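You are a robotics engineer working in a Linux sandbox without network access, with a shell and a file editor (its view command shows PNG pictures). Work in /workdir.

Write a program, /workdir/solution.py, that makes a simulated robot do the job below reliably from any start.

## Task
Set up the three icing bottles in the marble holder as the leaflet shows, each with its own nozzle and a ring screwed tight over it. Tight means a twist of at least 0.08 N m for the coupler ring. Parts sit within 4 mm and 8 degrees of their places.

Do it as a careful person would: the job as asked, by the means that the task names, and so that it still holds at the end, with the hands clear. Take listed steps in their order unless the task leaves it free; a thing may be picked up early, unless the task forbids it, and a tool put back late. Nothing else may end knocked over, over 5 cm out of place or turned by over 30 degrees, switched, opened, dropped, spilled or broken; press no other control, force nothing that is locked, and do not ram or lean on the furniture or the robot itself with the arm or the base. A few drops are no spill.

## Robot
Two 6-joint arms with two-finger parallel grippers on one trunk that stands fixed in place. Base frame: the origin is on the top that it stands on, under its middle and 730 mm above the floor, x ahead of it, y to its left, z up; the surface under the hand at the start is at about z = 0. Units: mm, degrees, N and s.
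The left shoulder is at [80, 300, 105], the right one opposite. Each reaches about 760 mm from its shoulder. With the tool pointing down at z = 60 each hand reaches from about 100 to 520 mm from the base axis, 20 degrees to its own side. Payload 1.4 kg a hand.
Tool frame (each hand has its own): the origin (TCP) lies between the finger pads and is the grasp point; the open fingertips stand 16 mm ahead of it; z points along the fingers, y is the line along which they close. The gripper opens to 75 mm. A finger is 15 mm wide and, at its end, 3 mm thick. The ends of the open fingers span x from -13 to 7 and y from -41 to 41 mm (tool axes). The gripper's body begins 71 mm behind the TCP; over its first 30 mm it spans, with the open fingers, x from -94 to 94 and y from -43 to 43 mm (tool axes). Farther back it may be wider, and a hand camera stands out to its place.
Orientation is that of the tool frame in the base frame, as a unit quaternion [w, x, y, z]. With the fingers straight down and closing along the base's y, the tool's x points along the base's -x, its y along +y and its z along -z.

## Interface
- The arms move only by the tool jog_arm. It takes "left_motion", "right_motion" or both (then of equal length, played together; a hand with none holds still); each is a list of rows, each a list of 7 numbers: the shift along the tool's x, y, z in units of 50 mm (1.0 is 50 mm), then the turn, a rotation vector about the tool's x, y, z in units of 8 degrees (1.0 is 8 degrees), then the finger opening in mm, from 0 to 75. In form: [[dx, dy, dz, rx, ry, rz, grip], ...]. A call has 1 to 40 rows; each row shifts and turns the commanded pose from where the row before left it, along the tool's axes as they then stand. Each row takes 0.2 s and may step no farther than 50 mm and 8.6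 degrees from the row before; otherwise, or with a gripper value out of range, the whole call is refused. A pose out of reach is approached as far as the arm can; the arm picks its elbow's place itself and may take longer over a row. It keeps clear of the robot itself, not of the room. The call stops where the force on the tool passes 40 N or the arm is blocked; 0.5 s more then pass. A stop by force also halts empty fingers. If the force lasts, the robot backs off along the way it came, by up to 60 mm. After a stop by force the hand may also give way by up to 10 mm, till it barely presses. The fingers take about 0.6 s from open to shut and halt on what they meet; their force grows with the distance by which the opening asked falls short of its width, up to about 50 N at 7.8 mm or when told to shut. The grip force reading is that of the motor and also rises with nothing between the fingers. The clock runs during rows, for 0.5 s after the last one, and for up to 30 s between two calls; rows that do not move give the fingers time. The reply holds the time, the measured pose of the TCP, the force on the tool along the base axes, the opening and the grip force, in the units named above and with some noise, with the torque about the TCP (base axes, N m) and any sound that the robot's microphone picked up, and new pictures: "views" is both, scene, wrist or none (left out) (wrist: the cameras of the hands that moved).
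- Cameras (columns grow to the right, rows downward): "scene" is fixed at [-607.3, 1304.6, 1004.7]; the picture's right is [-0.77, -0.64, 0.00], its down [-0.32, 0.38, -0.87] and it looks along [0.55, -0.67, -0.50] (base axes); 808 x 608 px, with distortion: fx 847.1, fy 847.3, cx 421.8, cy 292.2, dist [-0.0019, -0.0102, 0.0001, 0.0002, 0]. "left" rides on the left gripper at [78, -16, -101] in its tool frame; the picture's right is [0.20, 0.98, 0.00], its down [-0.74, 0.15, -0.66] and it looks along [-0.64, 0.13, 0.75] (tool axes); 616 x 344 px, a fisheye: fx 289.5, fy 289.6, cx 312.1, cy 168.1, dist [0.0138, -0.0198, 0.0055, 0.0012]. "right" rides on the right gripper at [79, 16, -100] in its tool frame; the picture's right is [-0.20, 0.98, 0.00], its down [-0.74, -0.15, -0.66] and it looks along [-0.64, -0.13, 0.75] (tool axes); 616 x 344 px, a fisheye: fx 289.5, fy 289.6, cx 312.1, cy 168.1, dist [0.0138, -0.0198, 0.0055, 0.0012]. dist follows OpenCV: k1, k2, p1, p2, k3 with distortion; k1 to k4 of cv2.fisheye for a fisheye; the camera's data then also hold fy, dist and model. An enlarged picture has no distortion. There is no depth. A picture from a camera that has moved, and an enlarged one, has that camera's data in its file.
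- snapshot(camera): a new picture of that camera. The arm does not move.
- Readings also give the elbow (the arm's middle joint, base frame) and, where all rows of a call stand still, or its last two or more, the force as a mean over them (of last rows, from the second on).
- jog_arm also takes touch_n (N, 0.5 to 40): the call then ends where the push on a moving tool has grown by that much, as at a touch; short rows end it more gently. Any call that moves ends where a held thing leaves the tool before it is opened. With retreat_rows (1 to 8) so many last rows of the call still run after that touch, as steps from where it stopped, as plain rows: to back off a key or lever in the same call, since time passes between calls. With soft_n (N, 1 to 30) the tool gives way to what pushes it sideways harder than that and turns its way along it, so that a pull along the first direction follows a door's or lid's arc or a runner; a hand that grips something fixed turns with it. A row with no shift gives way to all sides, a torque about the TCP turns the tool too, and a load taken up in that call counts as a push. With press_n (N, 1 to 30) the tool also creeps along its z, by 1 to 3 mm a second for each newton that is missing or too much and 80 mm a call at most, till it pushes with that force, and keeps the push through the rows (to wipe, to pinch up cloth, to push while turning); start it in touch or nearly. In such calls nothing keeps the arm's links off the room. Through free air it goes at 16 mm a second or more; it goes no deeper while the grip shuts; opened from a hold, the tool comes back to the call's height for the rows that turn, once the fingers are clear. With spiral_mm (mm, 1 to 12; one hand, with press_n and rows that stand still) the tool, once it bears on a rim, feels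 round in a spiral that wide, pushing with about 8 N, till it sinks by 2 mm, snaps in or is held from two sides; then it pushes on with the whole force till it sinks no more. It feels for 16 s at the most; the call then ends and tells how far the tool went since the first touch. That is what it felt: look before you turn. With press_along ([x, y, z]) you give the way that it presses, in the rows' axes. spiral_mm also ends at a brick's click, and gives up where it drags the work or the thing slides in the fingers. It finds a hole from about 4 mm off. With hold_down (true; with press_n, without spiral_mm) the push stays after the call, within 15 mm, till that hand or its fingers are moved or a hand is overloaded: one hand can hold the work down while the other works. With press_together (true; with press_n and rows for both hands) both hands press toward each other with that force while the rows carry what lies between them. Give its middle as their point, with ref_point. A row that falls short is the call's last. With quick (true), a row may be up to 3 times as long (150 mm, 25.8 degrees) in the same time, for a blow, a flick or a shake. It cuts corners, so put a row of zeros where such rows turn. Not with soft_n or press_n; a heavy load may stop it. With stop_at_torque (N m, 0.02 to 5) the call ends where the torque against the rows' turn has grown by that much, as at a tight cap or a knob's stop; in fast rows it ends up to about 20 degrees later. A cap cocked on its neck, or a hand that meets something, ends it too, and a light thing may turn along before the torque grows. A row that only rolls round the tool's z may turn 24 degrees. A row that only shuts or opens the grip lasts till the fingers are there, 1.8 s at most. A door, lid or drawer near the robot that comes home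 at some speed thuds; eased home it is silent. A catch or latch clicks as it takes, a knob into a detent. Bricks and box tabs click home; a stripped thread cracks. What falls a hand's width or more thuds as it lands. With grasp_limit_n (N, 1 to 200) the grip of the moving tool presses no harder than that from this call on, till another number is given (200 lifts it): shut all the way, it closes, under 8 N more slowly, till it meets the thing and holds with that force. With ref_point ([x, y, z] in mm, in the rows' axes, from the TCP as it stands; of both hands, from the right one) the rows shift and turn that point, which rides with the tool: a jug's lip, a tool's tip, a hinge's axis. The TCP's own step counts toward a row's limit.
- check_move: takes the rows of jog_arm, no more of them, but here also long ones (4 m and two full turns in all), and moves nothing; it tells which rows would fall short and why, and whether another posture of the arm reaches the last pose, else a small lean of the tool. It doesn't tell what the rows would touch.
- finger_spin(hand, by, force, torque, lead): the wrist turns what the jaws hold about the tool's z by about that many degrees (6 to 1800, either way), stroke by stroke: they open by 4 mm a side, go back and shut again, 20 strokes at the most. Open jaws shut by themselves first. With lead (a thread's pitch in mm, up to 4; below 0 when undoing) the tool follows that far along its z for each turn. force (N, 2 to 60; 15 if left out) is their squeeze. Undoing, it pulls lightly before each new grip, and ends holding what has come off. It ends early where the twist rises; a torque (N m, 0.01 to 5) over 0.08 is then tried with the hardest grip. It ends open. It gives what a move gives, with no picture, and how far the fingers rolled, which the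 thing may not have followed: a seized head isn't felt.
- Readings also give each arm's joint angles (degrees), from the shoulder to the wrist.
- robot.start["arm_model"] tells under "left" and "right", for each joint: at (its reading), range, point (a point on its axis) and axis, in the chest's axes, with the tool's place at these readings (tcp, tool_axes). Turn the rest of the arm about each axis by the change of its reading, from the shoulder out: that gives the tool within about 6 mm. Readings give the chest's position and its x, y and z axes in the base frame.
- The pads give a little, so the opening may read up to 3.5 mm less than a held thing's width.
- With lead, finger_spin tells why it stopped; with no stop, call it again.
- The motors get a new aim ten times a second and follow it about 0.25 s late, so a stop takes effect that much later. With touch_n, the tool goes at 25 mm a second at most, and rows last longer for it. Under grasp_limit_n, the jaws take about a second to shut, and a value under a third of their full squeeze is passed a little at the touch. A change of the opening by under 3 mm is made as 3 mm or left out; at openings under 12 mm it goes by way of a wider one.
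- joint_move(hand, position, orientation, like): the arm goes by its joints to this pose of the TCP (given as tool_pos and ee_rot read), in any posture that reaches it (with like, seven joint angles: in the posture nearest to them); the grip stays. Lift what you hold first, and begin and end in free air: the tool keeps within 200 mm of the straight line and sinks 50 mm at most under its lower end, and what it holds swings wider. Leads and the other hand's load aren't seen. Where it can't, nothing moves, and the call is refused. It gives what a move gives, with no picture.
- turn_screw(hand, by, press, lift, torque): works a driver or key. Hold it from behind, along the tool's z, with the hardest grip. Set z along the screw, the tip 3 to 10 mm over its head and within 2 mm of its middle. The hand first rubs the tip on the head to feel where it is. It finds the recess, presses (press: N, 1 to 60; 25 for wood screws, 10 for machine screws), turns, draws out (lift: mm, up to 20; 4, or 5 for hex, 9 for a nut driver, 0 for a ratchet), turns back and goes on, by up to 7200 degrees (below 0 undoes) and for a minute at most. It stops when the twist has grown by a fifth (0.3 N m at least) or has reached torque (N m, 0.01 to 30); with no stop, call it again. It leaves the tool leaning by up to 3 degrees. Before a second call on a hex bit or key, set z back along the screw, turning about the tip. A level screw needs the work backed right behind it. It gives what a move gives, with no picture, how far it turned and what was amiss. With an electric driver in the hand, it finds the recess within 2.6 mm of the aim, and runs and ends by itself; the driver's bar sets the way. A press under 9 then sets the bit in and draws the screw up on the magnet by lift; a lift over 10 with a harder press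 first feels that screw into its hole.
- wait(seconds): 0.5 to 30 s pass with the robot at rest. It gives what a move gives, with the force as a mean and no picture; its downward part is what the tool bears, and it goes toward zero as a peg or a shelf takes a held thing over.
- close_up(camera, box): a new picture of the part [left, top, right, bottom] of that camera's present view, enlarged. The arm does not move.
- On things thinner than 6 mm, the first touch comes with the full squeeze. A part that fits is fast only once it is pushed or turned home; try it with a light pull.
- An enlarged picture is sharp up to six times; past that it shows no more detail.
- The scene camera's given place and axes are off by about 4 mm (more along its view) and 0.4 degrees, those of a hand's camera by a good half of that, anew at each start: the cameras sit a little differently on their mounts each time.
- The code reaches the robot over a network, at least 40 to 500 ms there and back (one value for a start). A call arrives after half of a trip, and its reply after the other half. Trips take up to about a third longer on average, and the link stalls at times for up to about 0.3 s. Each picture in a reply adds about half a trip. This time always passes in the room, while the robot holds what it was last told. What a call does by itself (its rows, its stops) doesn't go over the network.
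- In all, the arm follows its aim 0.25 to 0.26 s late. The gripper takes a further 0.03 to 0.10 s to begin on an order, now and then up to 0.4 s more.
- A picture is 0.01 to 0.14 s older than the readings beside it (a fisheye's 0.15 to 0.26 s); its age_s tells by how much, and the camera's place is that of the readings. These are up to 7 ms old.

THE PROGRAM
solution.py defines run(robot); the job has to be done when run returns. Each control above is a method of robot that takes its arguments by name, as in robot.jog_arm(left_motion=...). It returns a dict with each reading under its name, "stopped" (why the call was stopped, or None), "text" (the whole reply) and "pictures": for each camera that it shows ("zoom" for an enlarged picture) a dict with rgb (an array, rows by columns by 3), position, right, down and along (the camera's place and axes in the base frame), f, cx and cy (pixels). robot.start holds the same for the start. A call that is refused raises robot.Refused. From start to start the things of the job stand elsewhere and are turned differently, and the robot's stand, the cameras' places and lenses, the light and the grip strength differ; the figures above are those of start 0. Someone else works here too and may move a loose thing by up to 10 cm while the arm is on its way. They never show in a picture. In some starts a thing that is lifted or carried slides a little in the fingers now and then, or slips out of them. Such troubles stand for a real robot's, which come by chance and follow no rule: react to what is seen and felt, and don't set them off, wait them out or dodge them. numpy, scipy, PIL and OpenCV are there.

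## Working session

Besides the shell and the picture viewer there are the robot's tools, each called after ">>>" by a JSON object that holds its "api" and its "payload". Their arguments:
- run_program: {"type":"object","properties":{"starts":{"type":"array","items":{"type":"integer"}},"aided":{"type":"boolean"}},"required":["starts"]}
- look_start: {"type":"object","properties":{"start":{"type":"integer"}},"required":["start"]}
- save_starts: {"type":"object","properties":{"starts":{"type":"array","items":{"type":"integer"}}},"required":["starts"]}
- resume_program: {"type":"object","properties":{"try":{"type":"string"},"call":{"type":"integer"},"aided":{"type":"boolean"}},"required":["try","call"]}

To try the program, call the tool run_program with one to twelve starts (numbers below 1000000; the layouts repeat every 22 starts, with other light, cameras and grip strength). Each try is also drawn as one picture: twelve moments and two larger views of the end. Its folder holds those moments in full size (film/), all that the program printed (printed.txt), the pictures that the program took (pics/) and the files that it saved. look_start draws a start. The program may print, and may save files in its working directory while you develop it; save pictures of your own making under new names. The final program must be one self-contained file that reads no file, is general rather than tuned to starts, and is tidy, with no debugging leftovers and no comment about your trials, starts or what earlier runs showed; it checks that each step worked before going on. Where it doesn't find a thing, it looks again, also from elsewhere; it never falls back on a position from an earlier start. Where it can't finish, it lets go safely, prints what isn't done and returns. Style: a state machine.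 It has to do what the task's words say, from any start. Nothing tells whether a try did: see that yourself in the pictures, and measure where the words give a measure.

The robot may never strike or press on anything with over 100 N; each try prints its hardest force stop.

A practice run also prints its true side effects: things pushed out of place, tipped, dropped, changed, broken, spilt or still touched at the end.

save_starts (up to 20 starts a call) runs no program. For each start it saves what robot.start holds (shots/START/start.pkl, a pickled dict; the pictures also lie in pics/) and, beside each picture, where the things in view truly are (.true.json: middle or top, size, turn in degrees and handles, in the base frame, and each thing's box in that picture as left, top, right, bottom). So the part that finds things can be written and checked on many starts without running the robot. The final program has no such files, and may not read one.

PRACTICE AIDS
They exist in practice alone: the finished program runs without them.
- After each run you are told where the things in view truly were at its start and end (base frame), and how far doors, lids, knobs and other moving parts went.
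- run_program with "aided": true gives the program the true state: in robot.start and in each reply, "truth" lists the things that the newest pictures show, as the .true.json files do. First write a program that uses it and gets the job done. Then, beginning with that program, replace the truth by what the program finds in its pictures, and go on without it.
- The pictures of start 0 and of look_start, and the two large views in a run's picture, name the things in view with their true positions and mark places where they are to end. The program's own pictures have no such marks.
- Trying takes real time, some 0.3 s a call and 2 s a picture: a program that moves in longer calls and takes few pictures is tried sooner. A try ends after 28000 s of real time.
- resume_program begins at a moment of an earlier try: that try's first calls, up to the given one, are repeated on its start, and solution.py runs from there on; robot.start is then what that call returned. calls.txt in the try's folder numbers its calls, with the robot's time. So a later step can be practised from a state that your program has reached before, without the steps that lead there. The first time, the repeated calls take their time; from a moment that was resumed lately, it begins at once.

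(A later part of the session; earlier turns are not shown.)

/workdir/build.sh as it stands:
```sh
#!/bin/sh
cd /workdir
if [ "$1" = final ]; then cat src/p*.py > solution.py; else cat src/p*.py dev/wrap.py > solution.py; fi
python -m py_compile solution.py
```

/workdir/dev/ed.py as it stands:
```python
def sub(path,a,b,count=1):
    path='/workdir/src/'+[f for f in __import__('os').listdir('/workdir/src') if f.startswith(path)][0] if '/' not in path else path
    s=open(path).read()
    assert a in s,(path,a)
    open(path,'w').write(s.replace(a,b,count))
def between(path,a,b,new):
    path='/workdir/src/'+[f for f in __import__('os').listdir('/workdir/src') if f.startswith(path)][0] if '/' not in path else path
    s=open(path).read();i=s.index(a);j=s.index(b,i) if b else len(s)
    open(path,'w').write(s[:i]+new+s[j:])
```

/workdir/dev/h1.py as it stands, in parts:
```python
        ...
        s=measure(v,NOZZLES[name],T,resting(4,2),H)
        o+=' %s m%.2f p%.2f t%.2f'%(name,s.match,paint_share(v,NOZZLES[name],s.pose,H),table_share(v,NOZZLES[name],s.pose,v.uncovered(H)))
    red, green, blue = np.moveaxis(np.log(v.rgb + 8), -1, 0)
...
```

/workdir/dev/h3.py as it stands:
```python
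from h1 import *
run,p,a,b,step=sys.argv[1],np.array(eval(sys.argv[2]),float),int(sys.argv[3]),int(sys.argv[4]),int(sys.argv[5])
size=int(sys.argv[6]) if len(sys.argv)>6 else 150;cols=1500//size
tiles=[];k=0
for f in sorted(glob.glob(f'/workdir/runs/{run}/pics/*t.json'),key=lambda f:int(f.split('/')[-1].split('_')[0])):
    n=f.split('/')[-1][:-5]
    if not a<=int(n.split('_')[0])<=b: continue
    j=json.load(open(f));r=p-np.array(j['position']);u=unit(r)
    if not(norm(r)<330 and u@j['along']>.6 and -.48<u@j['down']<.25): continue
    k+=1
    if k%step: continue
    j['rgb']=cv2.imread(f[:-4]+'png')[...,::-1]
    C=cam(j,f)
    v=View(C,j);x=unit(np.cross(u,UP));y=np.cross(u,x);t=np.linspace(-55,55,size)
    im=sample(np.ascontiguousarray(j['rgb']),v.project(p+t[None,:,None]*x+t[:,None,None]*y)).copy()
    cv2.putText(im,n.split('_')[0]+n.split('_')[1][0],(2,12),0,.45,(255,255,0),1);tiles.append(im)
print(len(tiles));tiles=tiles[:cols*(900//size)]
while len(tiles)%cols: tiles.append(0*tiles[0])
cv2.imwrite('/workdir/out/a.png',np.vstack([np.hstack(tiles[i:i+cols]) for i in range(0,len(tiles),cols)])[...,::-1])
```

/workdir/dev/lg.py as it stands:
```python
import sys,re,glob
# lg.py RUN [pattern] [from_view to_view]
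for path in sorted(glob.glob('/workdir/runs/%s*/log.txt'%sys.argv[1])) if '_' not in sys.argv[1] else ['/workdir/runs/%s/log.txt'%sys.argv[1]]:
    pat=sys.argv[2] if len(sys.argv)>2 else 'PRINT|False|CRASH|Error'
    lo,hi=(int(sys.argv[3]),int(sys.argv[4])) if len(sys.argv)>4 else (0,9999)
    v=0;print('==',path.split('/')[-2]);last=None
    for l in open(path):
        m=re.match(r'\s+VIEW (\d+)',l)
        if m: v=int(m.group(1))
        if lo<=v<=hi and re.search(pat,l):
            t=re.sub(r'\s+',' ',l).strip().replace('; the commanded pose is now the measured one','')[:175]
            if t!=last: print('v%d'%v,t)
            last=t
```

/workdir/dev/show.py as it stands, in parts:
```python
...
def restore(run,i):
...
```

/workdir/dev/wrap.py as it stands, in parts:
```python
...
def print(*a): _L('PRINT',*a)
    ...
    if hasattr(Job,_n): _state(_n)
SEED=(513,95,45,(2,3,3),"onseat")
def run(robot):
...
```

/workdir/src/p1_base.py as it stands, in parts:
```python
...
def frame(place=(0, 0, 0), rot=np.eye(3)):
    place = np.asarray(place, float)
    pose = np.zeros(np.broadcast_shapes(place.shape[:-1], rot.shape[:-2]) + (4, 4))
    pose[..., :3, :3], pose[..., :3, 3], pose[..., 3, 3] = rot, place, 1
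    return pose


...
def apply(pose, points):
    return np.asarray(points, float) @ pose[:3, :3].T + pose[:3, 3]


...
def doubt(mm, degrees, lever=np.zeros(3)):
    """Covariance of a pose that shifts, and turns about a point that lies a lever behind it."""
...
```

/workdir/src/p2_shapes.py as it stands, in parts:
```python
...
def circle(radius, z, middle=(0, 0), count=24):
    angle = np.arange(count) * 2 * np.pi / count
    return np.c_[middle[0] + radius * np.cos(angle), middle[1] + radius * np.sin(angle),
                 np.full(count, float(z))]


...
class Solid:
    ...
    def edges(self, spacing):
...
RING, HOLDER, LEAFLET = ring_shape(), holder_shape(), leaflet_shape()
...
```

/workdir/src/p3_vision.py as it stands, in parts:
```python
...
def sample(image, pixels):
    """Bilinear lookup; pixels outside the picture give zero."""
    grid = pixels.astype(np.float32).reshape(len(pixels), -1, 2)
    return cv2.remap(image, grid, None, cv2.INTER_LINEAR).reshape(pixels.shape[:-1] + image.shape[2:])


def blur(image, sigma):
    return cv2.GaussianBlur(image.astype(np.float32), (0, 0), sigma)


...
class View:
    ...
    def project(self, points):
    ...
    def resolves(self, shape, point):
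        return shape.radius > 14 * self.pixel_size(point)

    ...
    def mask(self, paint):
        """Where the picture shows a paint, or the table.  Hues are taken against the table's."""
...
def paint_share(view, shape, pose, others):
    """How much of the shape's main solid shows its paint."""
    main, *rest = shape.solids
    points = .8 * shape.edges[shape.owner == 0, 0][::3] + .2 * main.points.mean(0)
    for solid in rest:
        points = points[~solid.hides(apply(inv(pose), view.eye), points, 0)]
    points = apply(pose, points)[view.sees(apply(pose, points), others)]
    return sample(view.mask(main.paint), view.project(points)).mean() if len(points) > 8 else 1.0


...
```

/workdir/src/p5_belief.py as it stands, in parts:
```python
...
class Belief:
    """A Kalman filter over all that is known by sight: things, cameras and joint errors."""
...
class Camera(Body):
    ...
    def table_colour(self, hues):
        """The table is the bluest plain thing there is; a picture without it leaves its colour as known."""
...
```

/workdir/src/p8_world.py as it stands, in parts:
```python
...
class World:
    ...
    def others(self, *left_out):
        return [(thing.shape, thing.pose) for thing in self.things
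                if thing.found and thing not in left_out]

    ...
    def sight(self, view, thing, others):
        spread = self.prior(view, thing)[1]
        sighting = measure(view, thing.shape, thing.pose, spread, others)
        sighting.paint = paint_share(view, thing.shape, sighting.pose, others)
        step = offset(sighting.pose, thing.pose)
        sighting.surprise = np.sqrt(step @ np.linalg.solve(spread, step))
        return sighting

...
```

```bash
cd /workdir/dev; python lg.py 044 'PRINT|CRASH|STATE (approach|carry|engage|verify)|OBS ring [TH]|FOUND ring' | cut -c1-130
```

```text
== 044_start151
v8 STATE verify call 19 cpu 12
v10 OBS ring H True m0.78 s0.69 p0.52 z3.2 d210 [ 2.9 -2.3 -2.4] y0 lean 3/180
v11 OBS ring H True m0.60 s0.76 p0.77 z3.2 d185 [ 3.8 -2.5 -0.9] y0 lean 7/180
v12 PRINT Setback in verify: the ring is the other way round than it seemed
v13 OBS ring T True m0.86 s0.85 p0.78 z1.2 d203 [ 3.8 -3. 0.6] y0 lean 179/180
v13 STATE approach call 33 cpu 24 ring left tilt 131 w36 cost 15.5 -> None [274.7 7.3 18.5]
v14 OBS ring T False m0.72 s1.00 p0.39 z0.7 d192 [ 4.3 -3.7 0.4] y0 lean 179/180
v14 PRINT Setback in approach: the ring is not where it was
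v15 OBS ring T True m0.81 s0.39 p0.78 z1.4 d146 [ 4.6 -3. 1.7] y0 lean 179/180
v16 OBS ring T True m0.79 s0.85 p0.86 z0.8 d281 [ 5.1 -4.5 1. ] y0 lean 179/180
v17 OBS ring T True m0.85 s0.85 p0.84 z0.3 d261 [ 5.1 -4.6 0.8] y0 lean 179/180
v17 STATE approach call 48 cpu 36 ring left tilt 131 w36 cost 15.6 -> None [274.7 7.3 18.5]
v18 OBS ring T False m0.73 s1.00 p0.40 z0.4 d190 [ 5.4 -4.9 0.8] y0 lean 179/180
v18 PRINT Setback in approach: the ring is not where it was
v19 OBS ring T True m0.91 s0.84 p0.86 z1.2 d183 [ 5.4 -5.1 0.8] y0 lean 179/180
v19 STATE approach call 57 cpu 45 ring left tilt 131 w36 cost 15.6 -> None [274.7 7.3 18.5]
v20 OBS ring T True m0.70 s1.00 p0.40 z0.6 d198 [ 5.5 -5.2 0.8] y0 lean 179/180
v21 OBS ring T False m0.71 s1.00 p0.07 z0.9 d157 [ 5.5 -5.3 0.9] y0 lean 179/180
v21 PRINT Setback in approach: the ring is not where it was
v22 OBS ring T True m0.81 s0.84 p0.87 z1.3 d227 [ 5.2 -5.3 1.1] y0 lean 179/180
v22 STATE approach call 68 cpu 54 ring left tilt 131 w36 cost 15.6 -> None [274.7 7.3 18.5]
v23 OBS ring T True m0.78 s1.00 p0.41 z0.6 d196 [ 5.2 -5.4 1. ] y0 lean 179/180
v24 OBS ring T False m0.71 s1.00 p0.01 z1.8 d158 [ 5.2 -5.4 1. ] y0 lean 179/180
v24 PRINT Setback in approach: the ring is not where it was
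v25 OBS ring T True m0.86 s0.82 p0.86 z0.6 d189 [ 5.1 -5.6 0.9] y0 lean 179/180
v25 STATE approach call 80 cpu 60 ring left tilt 131 w36 cost 15.5 -> None [274.7 7.3 18.5]
v26 OBS ring T True m0.82 s1.00 p0.45 z0.4 d195 [ 5. -5.7 1. ] y0 lean 179/180
v27 OBS ring T False m0.44 s0.93 p0.67 z3.8 d160 [ 5. -5.8 1. ] y0 lean 179/180
v27 PRINT Setback in approach: the ring is not where it was
v28 OBS ring T True m0.86 s0.84 p0.88 z1.1 d231 [ 5.4 -6.2 1. ] y0 lean 179/180
v28 STATE approach call 92 cpu 68 ring left tilt 131 w36 cost 15.5 -> None [274.7 7.3 18.5]
v29 OBS ring T True m0.79 s1.00 p0.42 z0.4 d195 [ 5.4 -6.2 1. ] y0 lean 179/180
v30 OBS ring T False m0.72 s1.00 p0.00 z1.0 d153 [ 5.4 -6.2 1. ] y0 lean 179/180
v30 PRINT Setback in approach: the ring is not where it was
v31 OBS ring T True m0.94 s0.88 p0.83 z0.7 d255 [ 5.1 -5.9 1. ] y0 lean 179/180
v31 STATE approach call 103 cpu 76 ring left tilt 131 w36 cost 15.5 -> None [274.7 7.3 18.5]
v32 OBS ring T True m0.81 s1.00 p0.42 z0.5 d195 [ 5.1 -6. 1. ] y0 lean 179/180
v33 OBS ring T False m0.74 s1.00 p0.12 z1.0 d160 [ 5.1 -6. 1. ] y0 lean 179/180
v33 PRINT Setback in approach: the ring is not where it was
v34 OBS ring T True m0.87 s0.89 p0.76 z0.5 d278 [ 5.3 -5.8 1. ] y0 lean 179/180
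v34 STATE approach call 115 cpu 84 ring left tilt 131 w36 cost 15.5 -> None [274.7 7.3 18.5]
v35 OBS ring T True m0.85 s1.00 p0.44 z0.3 d195 [ 5.3 -5.8 1. ] y0 lean 179/180
v36 OBS ring T False m0.76 s1.00 p0.00 z1.1 d156 [ 5.3 -5.8 1. ] y0 lean 179/180
v36 PRINT Setback in approach: the ring is not where it was
v37 OBS ring T True m0.86 s0.83 p0.84 z0.8 d200 [ 5.3 -5.9 1. ] y0 lean 179/180
v37 STATE approach call 128 cpu 94 ring left tilt 131 w36 cost 15.5 -> None [274.7 7.3 18.5]
v38 OBS ring T True m0.84 s1.00 p0.42 z0.6 d199 [ 5.4 -5.8 0.9] y0 lean 179/180
v39 OBS ring T False m0.73 s1.00 p0.01 z0.8 d156 [ 5.4 -5.8 0.9] y0 lean 179/180
v39 PRINT Setback in approach: the ring is not where it was
v40 OBS ring T True m0.94 s0.74 p0.75 z0.3 d182 [ 5.4 -5.8 1. ] y0 lean 179/180
v40 STATE approach call 141 cpu 100 ring left tilt 131 w36 cost 15.5 -> None [274.7 7.3 18.5]
v41 OBS ring T True m0.83 s1.00 p0.46 z0.4 d195 [ 5.4 -5.8 1. ] y0 lean 179/180
v42 OBS ring T False m0.45 s0.92 p0.25 z2.9 d157 [ 5.4 -5.8 1. ] y0 lean 179/180
v42 PRINT Setback in approach: the ring is not where it was
v43 OBS ring T True m0.79 s0.84 p0.91 z1.1 d195 [ 5.4 -5.9 1. ] y0 lean 179/180
v44 OBS ring T True m0.97 s0.35 p0.56 z1.6 d208 [ 5.3 -5.8 0.9] y0 lean 179/180
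v45 OBS ring T True m0.87 s0.98 p0.61 z0.7 d193 [ 5.2 -5.8 0.9] y0 lean 179/180
v45 STATE approach call 158 cpu 109 ring left tilt 131 w36 cost 15.5 -> None [274.7 7.3 18.5]
v46 OBS ring T True m0.79 s1.00 p0.44 z0.5 d195 [ 5.4 -5.7 0.9] y0 lean 179/180
v47 OBS ring T False m0.78 s1.00 p0.02 z0.9 d158 [ 5.4 -5.7 0.9] y0 lean 179/180
v47 PRINT Setback in approach: the ring is not where it was
v48 OBS ring T True m0.82 s0.83 p0.84 z1.0 d260 [ 5.4 -5.6 0.8] y0 lean 179/180
v48 STATE approach call 171 cpu 116 ring left tilt 131 w36 cost 15.5 -> None [274.7 7.3 18.5]
v49 OBS ring T True m0.84 s1.00 p0.43 z0.4 d195 [ 5.4 -5.6 0.8] y0 lean 179/180
v50 OBS ring T False m0.46 s0.92 p0.25 z2.8 d156 [ 5.4 -5.6 0.8] y0 lean 179/180
v50 PRINT Setback in approach: the ring is not where it was
v51 OBS ring T True m0.67 s0.84 p0.84 z0.9 d233 [ 5.4 -5.7 0.9] y0 lean 179/180
v52 OBS ring T True m0.82 s0.84 p0.89 z0.6 d266 [ 5.6 -5.4 0.8] y0 lean 179/180
v52 STATE approach call 186 cpu 123 ring left tilt 131 w36 cost 15.5 -> None [274.7 7.3 18.5]
v53 OBS ring T True m0.84 s1.00 p0.43 z0.6 d196 [ 5.6 -5.4 0.8] y0 lean 179/180
v54 OBS ring T True m0.81 s1.00 p0.03 z0.7 d158 [ 5.6 -5.4 0.7] y0 lean 179/180
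v55 OBS ring H False m0.75 s0.78 p0.25 z0.9 d130 [ 6.4 -5.9 0.8] y0 lean 179/180
v55 STATE carry call 200 cpu 127 ring left tilt 131 w36 cost 15.5 -> None [274.7 7.3 18.5]
v56 OBS ring H True m0.71 s0.78 p0.89 z0.5 d129 [ 5.4 -5.2 1.6] y0 lean 91/88
v57 OBS ring H True m0.76 s0.78 p0.81 z0.8 d130 [ 4.3 -4.1 0.1] y0 lean 87/87
v58 OBS ring T True m0.93 s1.00 p0.96 z0.6 d289 [ 6.3 -1.6 0.5] y0 lean 90/90
v58 STATE approach call 209 cpu 130 ring right tilt 55 w36 cost 3.5 -> pink [451.2 29.1 106. ]
v59 OBS ring T True m1.00 s1.00 p1.00 z1.0 d260 [ 4.1 -1.7 0.5] y0 lean 90/90
v60 OBS ring T True m0.98 s1.00 p1.00 z1.0 d187 [ 4.2 -1.3 0.5] y0 lean 90/90
v61 OBS ring H True m0.79 s0.71 p0.96 z2.1 d143 [ 3.4 -0.4 -3.7] y0 lean 91/90
v61 STATE carry call 225 cpu 132 ring right tilt 55 w36 cost 3.5 -> pink [451.2 29.1 106. ]
v62 OBS ring H True m0.90 s0.76 p0.87 z0.3 d139 [ 7.7 -6.6 0.1] y0 lean 1/1
v63 OBS ring H True m0.81 s0.76 p0.87 z0.3 d139 [ 6.7 -4.8 0.4] y0 lean 1/1
v63 STATE verify call 240 cpu 134
v64 OBS ring H True m0.93 s0.61 p1.00 z0.5 d151 [ 5.5 -3.5 0.4] y0 lean 1/0
v64 STATE engage call 241 cpu 134
```

```bash
cd /workdir/dev; export OMP_NUM_THREADS=1; cat > k5.py <<'EOF'
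from show import *
mem={};tiles=[]
for i in range(1,58):
    w,v,d=restore('044_start151',i);v.camera.table_hues=mem.get(d['cam']);v.mask('white');mem[d['cam']]=v.camera.table_hues
    if i in(13,14,20,21,27,55,56):
        r=next(p for p in w.parts if p.kind=='ring' and not p.pocket)
        red,green,blue=np.moveaxis(np.log(v.rgb+8),-1,0);H=np.dstack([red-blue,green-(red+blue)/2,(red+green+blue)/3])
        print(i,d['cam'],mem[d['cam']],np.quantile(sample(H,v.project(apply(r.pose,circle(16.6,0)))),(.25,.5,.75),axis=0).ravel())
    if i in(20,21,27): tiles.append(np.hstack([d['pic']['rgb'],np.dstack([v.mask('white'),v.mask('white'),v.mask('table')]).astype(np.uint8)*255]))
cv2.imwrite('/workdir/out/a.png',np.vstack(tiles)[...,::-1])
EOF
python k5.py
```

```text
13 left [-0.27  0.04  4.88] [-0.02  0.03  4.55  0.07  0.03  4.75  0.09  0.03  4.97]
14 left [-0.25  0.03  4.85] [0.08 0.03 4.77 0.08 0.03 4.94 0.09 0.03 5.03]
20 left [-0.25  0.03  4.75] [0.08 0.03 4.77 0.08 0.03 4.85 0.09 0.03 4.89]
21 left [-0.25  0.03  4.76] [0.1  0.03 4.29 0.1  0.03 4.71 0.11 0.04 4.82]
27 left [-0.25  0.03  4.83] [0.08 0.03 4.49 0.09 0.03 4.77 0.1  0.03 4.89]
55 left [-0.25  0.03  4.79] [0.08 0.03 4.36 0.09 0.03 4.58 0.12 0.04 5.02]
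56 left [-0.27  0.03  4.84] [-0.04  0.02  4.66 -0.01  0.02  4.87  0.    0.02  5.16]
```

View /workdir/out/a.png

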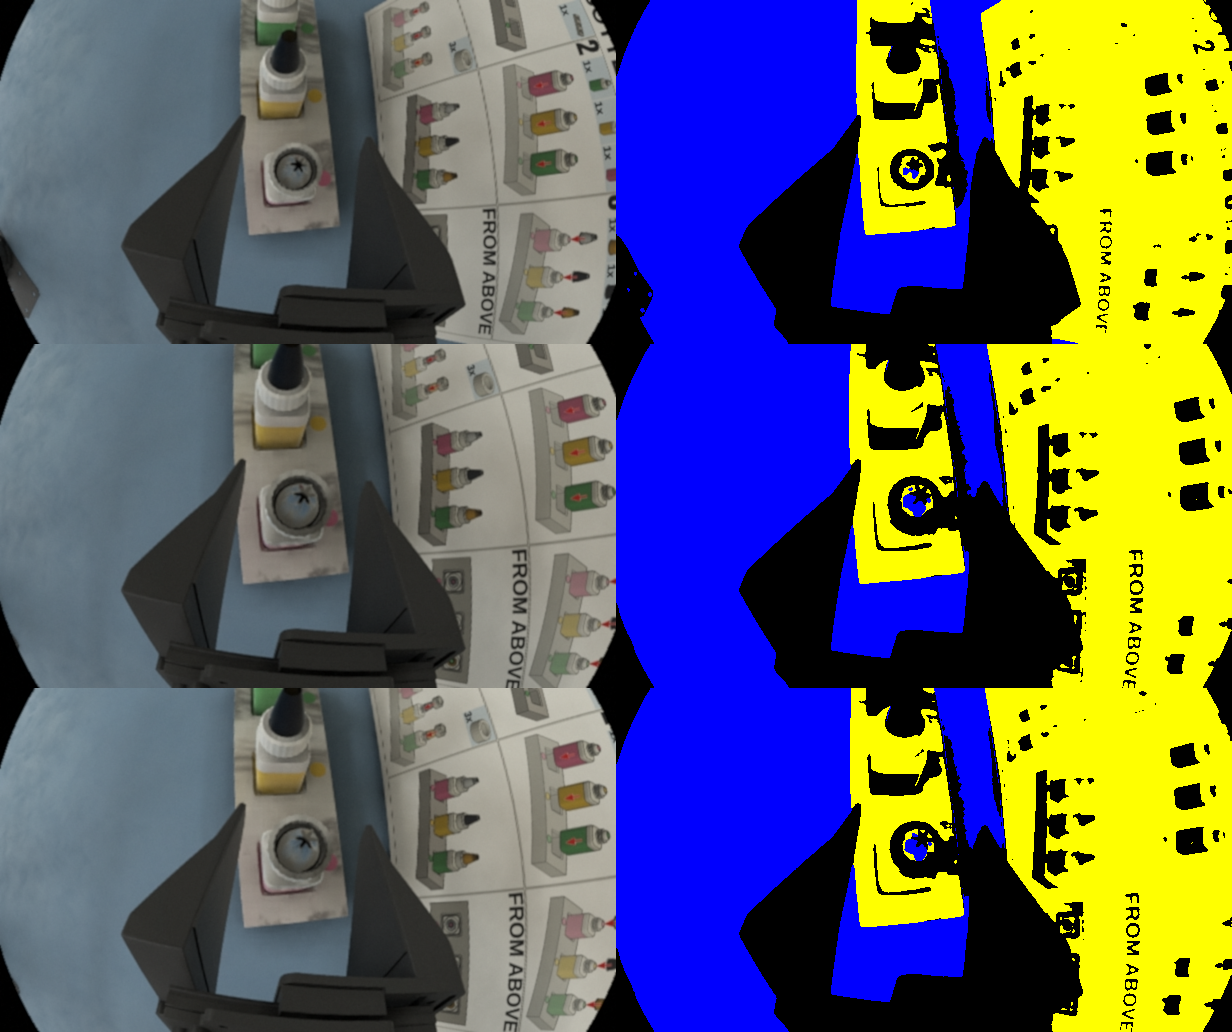

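```bash
cd /workdir/dev; export OMP_NUM_THREADS=1; cat > e53.py <<'EOF'
from ed import *
sub('p3','''    points = .8 * shape.edges[shape.owner == 0, 0][::3] + .2 * main.points.mean(0)
''','''    inset = .1 if shape is RING else .2     # a ring is hollow
    points = (1 - inset) * shape.edges[shape.owner == 0, 0][::3] + inset * main.points.mean(0)
''')
EOF
python e53.py
cat > k6.py <<'EOF'
from show import *
for i in (13,14,18,21,24,30,36,47,55,58,61):
    w,v,d=restore('044_start151',i);r=next(p for p in w.parts if p.kind=='ring' and not p.pocket);s=w.sight(v,r,w.others(r));print(i,'m%.2f p%.2f'%(s.match,s.paint),end='; ')
print();n=0
for run in sorted(glob.glob('/workdir/runs/0[34][1235]_*/pics')):
    cams={}
    for f in sorted(glob.glob(run+'/*.png'),key=lambda f:int(f.split('/')[-1].split('_')[0]))[:130]:
        k=f.split('_')[-1][:-4].replace('zoom','scene');c,l=cams.setdefault(k,(Camera(Belief(),frame(),doubt(1,1)),[]))
        red,green,blue=np.moveaxis(np.log(blur(cv2.imread(f)[...,::-1],.7)[::4,::4]+8),-1,0)
        b=c.table_hues;t=c.table_colour(np.dstack([red-blue,green-(red+blue)/2,(red+green+blue)/3]));l.append([*t,t is b]);n+=1
    for k,(c,l) in cams.items():
        l=np.array(l);dev=np.abs(l-np.median(l,0)).max(0)
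        if dev[0]>.1 or dev[1]>.03 or dev[2]>.6 or l[:,3].mean()>.2: print(run.split('/')[-2],k,len(l),np.quantile(l[:,0],(0,.5,1)),np.quantile(l[:,2],(0,.5,1)),'%.2f rej %.2f'%(dev[1],l[:,3].mean()))
print(n)
EOF
time python k6.py | tail -40
```

```text
13 m0.83 p0.85; 14 m0.37 p0.75; 18 m0.74 p0.67; 21 m0.71 p0.38; 24 m0.71 p0.34; 30 m0.72 p0.23; 36 m0.76 p0.38; 47 m0.78 p0.38; 55 m0.75 p0.41; 58 m0.93 p0.97; 61 m0.79 p0.90; 
031_start103 left 38 [-0.22 -0.2  -0.16] [4.77 4.95 5.11] 0.01 rej 0.29
033_start103 left 54 [-0.22 -0.21 -0.16] [4.77 4.95 5.08] 0.01 rej 0.20
035_start125 left 50 [-0.24 -0.22 -0.13] [4.12 4.77 4.92] 0.01 rej 0.16
043_start147 left 49 [-0.38 -0.36 -0.27] [3.94 5.04 5.13] 0.01 rej 0.33
6177
real	1m19.353s
user	1m12.745s
sys	0m2.946s
```

```bash
cd /workdir/dev; export OMP_NUM_THREADS=1; sed -i 's/inset = .1 if shape is RING else .2     #/inset = .06 if shape is RING else .2    #/' ../src/p3_vision.py
cat > k7.py <<'EOF'
from show import *
for i in (13,14,18,21,24,30,36,47,55,58,61):
    w,v,d=restore('044_start151',i);r=next(p for p in w.parts if p.kind=='ring' and not p.pocket);s=w.sight(v,r,w.others(r));print(i,'p%.2f'%(s.paint),end='; ')
R=np.load('k1.npy');P=[]
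for a,b,i in {tuple(r[:3].astype(int)) for r in R}|{(int(r[0]),int(r[1]),k) for r in R for k in (5,6)}:
    w,v,d=restore('%03d_start%d'%(a,b),i)
    for r in w.parts:
        if r.kind=='ring' and r.found and v.resolves(RING,r.middle):
            s=w.sight(v,r,w.others(r))
            if s.match>.6 and s.shown>.25: P.append((d['cam']=='scene',s.paint))
P=np.array(P);print();[print(k,(P[:,0]==k).sum(),np.quantile(P[P[:,0]==k,1],(0,.02,.05,.25,.5))) for k in (0,1)]
EOF
python k7.py; sed -i 's/SEED=(513,95,45,(2,3,3),"onseat")/SEED=(513,95,45,(3,3,3),"bare")/' wrap.py; cd ..; ./build.sh; cd dev; python h3.py 043_start151 446,34,125 860 960 1 150
```

```text
13 p0.89; 14 p0.74; 18 p0.75; 21 p0.51; 24 p0.47; 30 p0.41; 36 p0.54; 47 p0.53; 55 p0.51; 58 p0.98; 61 p0.88; 
0 343 [0.45 0.59 0.64 0.79 0.87]
1 73 [0.67 0.71 0.76 0.84 0.9 ]
22
```

View /workdir/out/a.png

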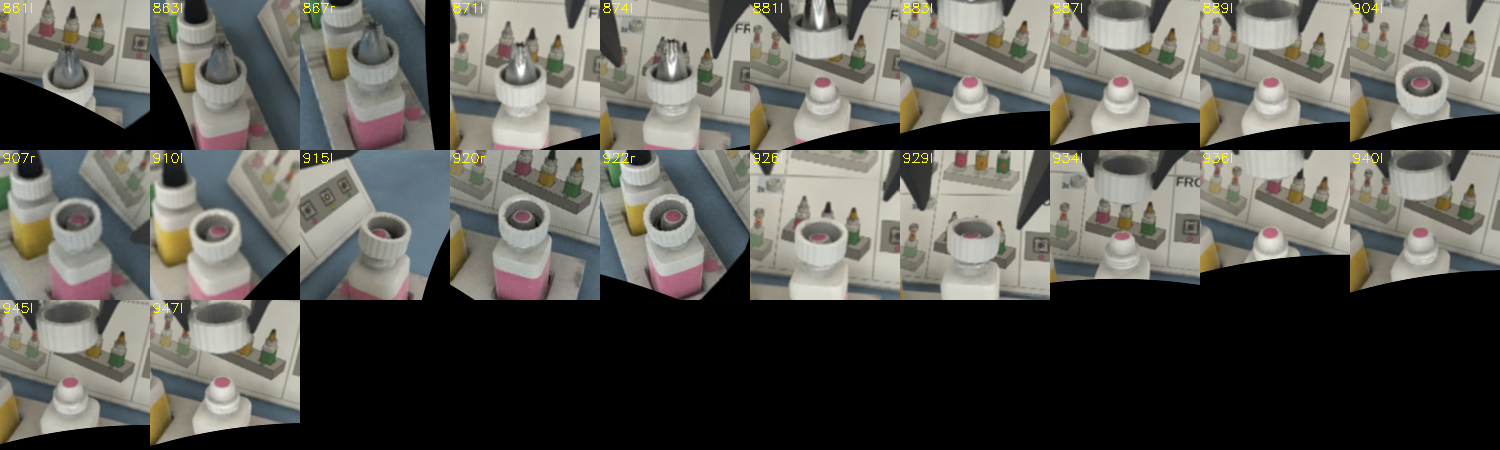

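>>> {"api": "resume_program", "payload": {"try": "043_start151", "call": 907, "aided": true}}

```text
start 151: the program ran to its end; ended at 6413 s after 799 calls; force stops 0; side effects: none; picture: runs/045_start151/film.png
truly, at the start (base frame, mm): marble bottle holder middle [513.0, 95.0, 19.0], turned 45.0 degrees; pink icing bottle middle [489.0, 358.0, 56.0], turned -101.0 degrees; silver star nozzle middle [289.0, -114.0, 21.0], turned -80.0 degrees; yellow icing bottle middle [535.0, 258.0, 56.0], turned -5.0 degrees; black round nozzle middle [379.0, 201.0, 21.0], turned 97.0 degrees; green icing bottle middle [784.0, 366.0, 56.0], turned -8.0 degrees; gold fluted nozzle middle [254.0, -178.0, 21.0], turned 99.0 degrees; coupler ring middle [239.0, -59.0, 9.0], turned -74.0 degrees; coupler ring middle [143.0, -140.0, 9.0], turned -8.0 degrees; coupler ring middle [232.0, 66.0, 9.0], turned -77.0 degrees; leaflet middle [610.0, -102.0, 133.0], turned -139.0 degrees
truly, at the end (base frame, mm): marble bottle holder middle [513.0, 95.0, 19.0], turned 45.0 degrees; pink icing bottle middle [446.0, 35.0, 66.0], turned -135.0 degrees; silver star nozzle middle [447.0, 35.0, 133.0], turned -59.0 degrees; yellow icing bottle middle [510.0, 98.0, 66.0], turned -48.0 degrees; black round nozzle middle [510.0, 98.0, 133.0], turned 83.0 degrees; green icing bottle middle [573.0, 162.0, 66.0], turned -138.0 degrees; gold fluted nozzle middle [573.0, 162.0, 133.0], turned 162.0 degrees; coupler ring middle [573.0, 162.0, 109.0], turned -32.0 degrees; coupler ring middle [510.0, 98.0, 109.0], turned 27.0 degrees; coupler ring middle [219.0, 51.0, 9.0], turned 22.0 degrees
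tight 2 setbacks 16
```

```bash
cd /workdir/dev; python lg.py 045 'PRINT|CRASH|STATE (approach|carry|engage|verify)|FOUND' | cut -c1-125 | head -90
```

```text
== 045_start151
v4 FOUND leaflet m0.97 s0.64 [604.2 -96.1 0. ] [-5.9 6. -3.5] y-0 lean 0/0
v12 FOUND ring m0.90 s0.67 [462.7 35.2 109.9] [ 15.3 1. -10.1] y0 lean 4/167
v14 FOUND ring m0.80 s0.98 [560.6 96.6 55.4] [ 56.8 -8. -53.4] y0 lean 89/0
v18 FOUND ring m0.91 s0.70 [463.5 31.6 109.9] [ 16.2 -2.6 -10.1] y0 lean 5/167
v24 FOUND ring m0.91 s0.71 [464.3 31.7 109.9] [ 17. -2.5 -10.1] y0 lean 5/167
v28 PRINT Setback in search: not found: ring
v31 FOUND silver nozzle m0.70 s0.70 [536.4 179.8 14.6] [ 77.2 129. -122.6] y0 lean 102/0
v32 FOUND ring m0.91 s0.86 [464.5 31.6 109.9] [ 16.7 -2.6 -10.1] y0 lean 2/167
v33 PRINT Setback in search: the ring is the other way round than it seemed
v39 FOUND ring m0.75 s1.00 [430.9 58.2 109.5] [-16.7 23.1 -10.5] y0 lean 8/167
v43 FOUND ring m0.91 s0.86 [464.3 30.6 109.8] [ 16.5 -3.6 -10.2] y0 lean 2/167
v49 FOUND ring m0.86 s0.78 [463.4 30.7 110.1] [ 16.8 -3.5 -10. ] y0 lean 9/167
v53 PRINT Setback in search: not found: ring, silver nozzle
v63 FOUND ring m0.88 s1.00 [464.7 30.7 109.7] [ 17.4 -3.5 -10.4] y0 lean 5/167
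v75 FOUND pink bottle m0.90 s0.77 [424.2 30.9 71.8] [ 28. -3.7 -19.9] y1 lean 117/0
v76 PRINT Setback in search: the ring is the other way round than it seemed
v81 FOUND pink bottle m0.83 s0.87 [419.3 30.4 80.2] [ 22.4 -4. -12.9] y1 lean 119/0
v87 FOUND pink bottle m0.85 s0.87 [419.9 31.1 77.6] [ 23.4 -3.6 -14.6] y1 lean 118/0
v93 FOUND pink bottle m0.86 s0.86 [418.4 31.3 80. ] [ 21.9 -3.8 -12.2] y2 lean 118/0
v97 PRINT Setback in search: not found: pink bottle, silver nozzle
v101 FOUND pink bottle m0.89 s0.87 [417.5 31.1 82.4] [ 20.6 -3.4 -10.5] y1 lean 119/0
v109 FOUND pink bottle m0.85 s0.87 [421.2 30.9 76.7] [ 24.5 -3.9 -15.9] y1 lean 118/0
v116 FOUND pink bottle m0.85 s0.87 [419.2 30.9 79.4] [ 22.5 -3.6 -13.3] y1 lean 118/0
v120 PRINT Setback in search: not found: pink bottle, silver nozzle
v126 FOUND pink bottle m0.83 s0.87 [414.2 30.7 87.7] [17. -4. -5.8] y1 lean 119/0
v134 FOUND pink bottle m0.84 s0.86 [421.8 30.7 75.7] [ 25.1 -4. -16.8] y1 lean 118/0
v141 FOUND pink bottle m0.86 s0.87 [414.4 30.5 87.2] [17.1 -3.8 -6.4] y2 lean 120/0
v145 PRINT Setback in search: not found: pink bottle, silver nozzle
v149 FOUND pink bottle m0.85 s0.86 [421.1 31.2 76.2] [ 24.7 -3.8 -15.8] y1 lean 118/0
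v155 FOUND pink bottle m0.88 s0.79 [423.2 31.2 72.9] [ 26.9 -3.6 -19.1] y1 lean 118/0
v171 PRINT Setback in search: not found: pink bottle, silver nozzle
v175 FOUND pink bottle m0.88 s0.87 [414.6 30.9 86.4] [17.6 -4.1 -6.8] y0 lean 119/0
v181 FOUND pink bottle m0.86 s0.86 [415.6 30.7 84.8] [18.7 -4.1 -8.2] y1 lean 119/0
v187 FOUND pink bottle m0.87 s0.86 [419.9 30.6 77.8] [ 23.2 -4.3 -14.7] y1 lean 118/0
v191 PRINT Setback in search: not found: pink bottle, silver nozzle
v207 FOUND pink bottle m0.85 s0.72 [426.5 31. 67.3] [ 30.4 -4.2 -24.1] y2 lean 117/0
v217 FOUND pink bottle m0.81 s0.87 [414.6 30.4 86.6] [17.4 -4.3 -6.8] y2 lean 119/0
v221 PRINT Setback in search: not found: pink bottle, silver nozzle
v226 FOUND pink bottle m0.88 s0.87 [413.4 30.3 88.5] [16.2 -4.3 -5. ] y1 lean 119/0
v235 FOUND pink bottle m0.83 s0.87 [414.2 30.7 87.3] [17.1 -4. -6. ] y1 lean 119/0
v238 FOUND pink bottle m0.84 s0.60 [424.1 17.3 60.2] [29.7 3.9 -6.8] y-27 lean 91/0
v241 FOUND pink bottle m0.88 s0.85 [419.1 30.8 79.6] [ 22.4 -4.1 -13. ] y1 lean 118/0
v245 PRINT Setback in search: not found: pink bottle, silver nozzle
v266 FOUND silver nozzle m0.67 s0.75 [541.2 186.2 14.3] [ 82.5 135.1 -123.3] y0 lean 103/0
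v267 STATE approach call 576 cpu 1491 ring left tilt -75 w36 cost 14.8 -> None [216.2 36.8 18.5]
v270 STATE carry call 588 cpu 1494 ring left tilt -75 w36 cost 14.8 -> None [216.2 36.8 18.5]
v270 PRINT Setback in carry: the left arm was stopped: stopped in row 27 (left hand): the held thing left the tool
v271 FOUND ring m0.89 s1.00 [225.3 48.6 18. ] [ 6.3 -2.4 0. ] y0 lean 179/180
v277 FOUND silver nozzle m0.69 s0.64 [ 31.3 148.5 15.9] [-410. 92.6 -122.9] y0 lean 106/0
v281 FOUND silver nozzle m0.82 s1.00 [506.8 31.3 38.2] [ 62.9 -4.7 -73.9] y0 lean 3/0
v292 FOUND silver nozzle m0.82 s1.00 [507. 31.9 38.1] [ 62.7 -4.5 -73.9] y0 lean 2/0
v299 FOUND silver nozzle m0.68 s1.00 [639.4 40.6 14. ] [ 179.4 -9.4 -123.3] y0 lean 102/0
v301 FOUND silver nozzle m0.69 s1.00 [566.7 224.6 14.2] [ 110.4 171.5 -123.2] y0 lean 102/0
v302 PRINT Setback in search: not found: silver nozzle
v309 FOUND silver nozzle m0.88 s0.59 [616.9 160.9 52. ] [164.2 143.9 -85.5] y0 lean 102/0
v315 FOUND silver nozzle m0.79 s0.85 [410.3 22.4 38.1] [-31.6 -10.7 -74.3] y0 lean 12/0
v317 FOUND silver nozzle m0.98 s0.29 [ 5. -76.7 14. ] [-456.8 -124.4 -123.6] y0 lean 103/0
v319 FOUND silver nozzle m0.72 s0.99 [234. 21.8 -0.5] [-212.2 -18.3 -112.9] y0 lean 12/0
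v320 FOUND silver nozzle m0.65 s1.00 [ 382.3 -163.1 13.1] [ -45.3 -188. -123.9] y0 lean 101/0
v322 PRINT Setback in search: not found: silver nozzle
v324 FOUND silver nozzle m0.66 s0.94 [589. 226.5 10.2] [ 127.5 177.5 -123.7] y0 lean 92/0
v332 FOUND silver nozzle m0.85 s1.00 [507.2 31.2 38.1] [ 62.8 -4.9 -73.9] y0 lean 2/0
v344 FOUND silver nozzle m0.86 s1.00 [507.3 29.9 38.1] [ 62. -4.8 -74. ] y0 lean 5/0
v354 PRINT Setback in search: not found: silver nozzle
v357 FOUND silver nozzle m0.68 s0.60 [561.4 200. 13.9] [ 100.8 149.7 -123.7] y0 lean 103/0
v362 FOUND silver nozzle m0.66 s1.00 [568.9 220.8 13.7] [ 109.4 169.5 -123.5] y0 lean 102/0
v368 FOUND silver nozzle m0.78 s0.61 [443.6 -27.1 -0.2] [ -3.9 -63.6 -112.3] y0 lean 4/0
v374 PRINT Setback in search: not found: silver nozzle
v374 PRINT Not done, pink: the bottle is not in the holder, its nozzle is not on, its ring is not on
```

```bash
cd /workdir/dev; python lg.py 045 'OBS silver|OBS ring [TH]|OBS ring P False' 1 33 | cut -c1-105; python lg.py 045 'OBS pink' 55 80 | cut -c1-105;  python lg.py 045 'OBS ring T' 34 80 | cut -c1-105
```

```text
== 045_start151
v4 OBS ring P False m0.40 s0.69 p0.88 z1.4 d369 [ -5.4 10.5 -13.5] y0 lean 0/167
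v4 OBS silver nozzle P None m0.45 s0.47 p1.00 z2.8 d366 [-1.2 7.7 -0. ] y0 lean 0/0
v5 OBS silver nozzle P None m0.30 s0.13 p1.00 z1.3 d344 [5.5 1.4 0.1] y0 lean 0/0
v6 OBS silver nozzle P None m0.82 s0.23 p1.00 z0.7 d277 [5.5 2.3 0.1] y0 lean 0/0
v7 OBS ring P False m0.94 s0.74 p0.95 z7.0 d332 [ 4.2 2.4 -10.3] y0 lean 2/167
v7 OBS silver nozzle P None m0.48 s0.43 p1.00 z1.6 d329 [5.3 1.7 0. ] y0 lean 0/0
v8 OBS ring P False m0.26 s0.71 p0.83 z4.4 d274 [ 3.1 1.2 -10.2] y0 lean 2/167
v8 OBS silver nozzle P True m0.87 s0.44 p1.00 z1.4 d272 [3.1 0.2 0. ] y0 lean 0/0
v9 OBS ring P False m0.32 s0.64 p0.84 z1.4 d210 [ 4.2 -0.2 -10.2] y0 lean 2/167
v9 OBS silver nozzle P True m0.63 s0.43 p1.00 z0.9 d207 [ 4.7 -1. -0.1] y0 lean 0/0
v10 OBS silver nozzle P False m0.41 s0.84 p0.93 z3.7 d413 [ 5.1 -0.6 -0.1] y0 lean 0/0
v11 OBS silver nozzle P False m0.30 s0.73 p1.00 z2.9 d412 [ 5.8 -0.1 -0.2] y0 lean 0/0
v12 OBS silver nozzle P True m0.61 s0.66 p1.00 z1.2 d1026 [ 5.9 0. -0.3] y0 lean 1/0
v13 OBS ring T True m0.71 s0.60 p0.71 z2.4 d244 [15.9 -2.1 -9.5] y0 lean 5/167
v13 OBS silver nozzle P True m0.86 s0.40 p1.00 z1.4 d238 [ 6.4 -1.1 -0.4] y0 lean 1/0
v14 OBS ring T False m0.49 s0.77 p0.87 z4.1 d221 [14.3 -2.2 -9.2] y0 lean 5/167
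v14 OBS silver nozzle P True m0.77 s0.53 p1.00 z0.6 d219 [ 5.5 -1.8 -0.3] y0 lean 1/0
v15 OBS ring T False m0.27 s0.80 p0.97 z4.4 d261 [ 56.9 -8.1 -53.4] y0 lean 89/0
v17 OBS silver nozzle P False m0.49 s0.91 p1.00 z3.0 d488 [ 6.7 -3.5 -0.3] y0 lean 1/0
v18 OBS silver nozzle P True m0.58 s0.64 p1.00 z1.1 d1027 [ 6.7 -3.3 -0.4] y0 lean 1/0
v19 OBS ring T False m0.52 s0.63 p0.85 z1.5 d263 [ 16.2 -2.7 -10.1] y0 lean 5/167
v19 OBS silver nozzle P True m0.84 s0.41 p1.00 z0.4 d256 [ 6.6 -3.4 -0.4] y0 lean 1/0
v20 OBS silver nozzle P None m0.53 s0.38 p1.00 z2.9 d451 [ 7. -2.7 -0.5] y0 lean 1/0
v23 OBS silver nozzle P True m0.57 s0.60 p1.00 z2.3 d450 [ 7.4 -3.3 -0.6] y0 lean 1/0
v24 OBS silver nozzle P True m0.73 s0.65 p1.00 z1.0 d1028 [ 7.4 -3.2 -0.7] y0 lean 1/0
v25 OBS ring T True m0.58 s0.63 p0.85 z4.5 d212 [13.6 -2.7 -6.9] y0 lean 13/167
v25 OBS silver nozzle P None m0.48 s0.33 p1.00 z2.5 d213 [ 7.5 -2.8 -0.8] y0 lean 1/0
v26 OBS ring T True m0.82 s0.50 p0.79 z2.3 d183 [14.3 -2.4 -7.7] y0 lean 10/167
v26 OBS silver nozzle P True m0.69 s0.37 p1.00 z1.6 d180 [ 7.2 -2.4 -0.9] y0 lean 1/0
v27 OBS ring T True m0.79 s0.71 p0.93 z3.7 d260 [12.4 -2.7 -4.9] y0 lean 11/167
v27 OBS silver nozzle P True m0.83 s0.34 p1.00 z1.8 d260 [ 7.3 -2.3 -1. ] y0 lean 1/0
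v28 OBS silver nozzle P False m0.51 s0.78 p1.00 z0.8 d485 [ 7.3 -2.6 -1. ] y0 lean 1/0
v29 OBS silver nozzle P False m0.44 s0.75 p1.00 z0.7 d374 [ 7.4 -2.4 -1. ] y0 lean 1/0
v30 OBS silver nozzle P False m0.53 s0.72 p1.00 z0.7 d282 [ 7.4 -2.6 -1. ] y0 lean 1/0
v32 OBS silver nozzle T True m0.74 s0.48 p1.00 z2.9 d1173 [ 83. 126.8 -125.4] y0 lean 99/0
== 045_start151
v55 OBS pink bottle P False m0.53 s0.69 p0.99 z2.0 d516 [ 8.1 -4.1 -0.8] y-0 lean 0/0
v56 OBS pink bottle P False m0.48 s0.72 p0.95 z1.1 d268 [ 8.1 -4.1 -0.8] y-0 lean 0/0
v57 OBS pink bottle P False m0.52 s0.71 p1.00 z2.4 d320 [ 8. -4.1 -0.8] y-0 lean 0/0
v76 OBS pink bottle T None m0.59 s0.28 p0.21 z3.4 d254 [ 28. -3.8 -19.8] y1 lean 117/0
v77 OBS pink bottle T False m0.27 s0.69 p0.31 z3.4 d258 [ 28. -3.9 -19.8] y1 lean 117/0
== 045_start151
v34 OBS ring T True m0.78 s1.00 p0.83 z5.5 d210 [11.1 -3. -6.6] y0 lean 176/167
v35 OBS ring T True m0.75 s1.00 p0.85 z4.3 d171 [ 9.2 -2.9 -3.5] y0 lean 173/167
v36 OBS ring T True m0.79 s1.00 p0.84 z2.5 d207 [ 8.7 -2.7 -2.3] y0 lean 172/167
v37 OBS ring T True m0.78 s1.00 p0.82 z2.0 d208 [ 8.5 -2.9 -1.9] y0 lean 172/167
v40 OBS ring T None m0.26 s0.43 p1.00 z3.4 d259 [-16.6 23. -10.5] y0 lean 8/167
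v41 OBS ring T False m0.31 s1.00 p0.62 z2.4 d226 [-16.8 22.8 -10.5] y0 lean 8/167
v44 OBS ring T False m0.41 s1.00 p0.80 z2.9 d199 [ 16.4 -3.6 -10.2] y0 lean 2/167
v50 OBS ring T False m0.37 s1.00 p0.81 z2.8 d240 [ 16.6 -3.6 -10. ] y0 lean 9/167
v64 OBS ring T True m0.82 s1.00 p0.81 z2.0 d1037 [ 17.4 -3.6 -10.4] y0 lean 9/167
v65 OBS ring T True m0.83 s1.00 p0.80 z1.2 d1037 [ 17.3 -3.5 -10.3] y0 lean 11/167
v66 OBS ring T True m0.83 s1.00 p0.80 z0.8 d1037 [ 17.2 -3.5 -10.1] y0 lean 11/167
v67 OBS ring T True m0.82 s1.00 p0.81 z0.7 d1037 [17.1 -3.5 -9.8] y0 lean 12/167
v68 OBS ring T True m0.84 s1.00 p0.78 z0.8 d1037 [16.8 -3.4 -9.4] y0 lean 12/167
v69 OBS ring T True m0.83 s1.00 p0.81 z0.5 d1037 [16.6 -3.4 -9.1] y0 lean 12/167
v75 OBS ring T True m0.85 s1.00 p0.85 z0.4 d1037 [16.5 -3.5 -9.1] y0 lean 13/167
v77 OBS ring T True m0.78 s1.00 p0.89 z3.6 d232 [11. -3.6 -2.7] y0 lean 167/167
v80 OBS ring T True m1.00 s1.00 p0.82 z1.1 d1017 [10.4 -3.7 -2.1] y0 lean 167/167
```

```bash
cd /workdir/dev; export OMP_NUM_THREADS=1; python show.py 045_start151 13 33 72 74 75 76
```

```text
Traceback (most recent call last):
  File "/workdir/dev/show.py", line 23, in <module>
    else: ims.append(picture(run,int(x),plain,2 if len(a)==2 else 1))
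                     ~~~~~~~^^^^^^^^^^^^^^^^^^^^^^^^^^^^^^^^^^^^^^^^
  File "/workdir/dev/show.py", line 16, in picture
    if t.found: w.observe(v,t)
                ~~~~~~~~~^^^^^
  File "/workdir/src/p8_world.py", line 231, in observe
    self.check_ends(view, thing)
    ~~~~~~~~~~~~~~~^^^^^^^^^^^^^
  File "/workdir/src/p8_world.py", line 241, in check_ends
    raise Setback("the ring is the other way round than it seemed")
load.Setback: the ring is the other way round than it seemed
```

View /workdir/out/a.png

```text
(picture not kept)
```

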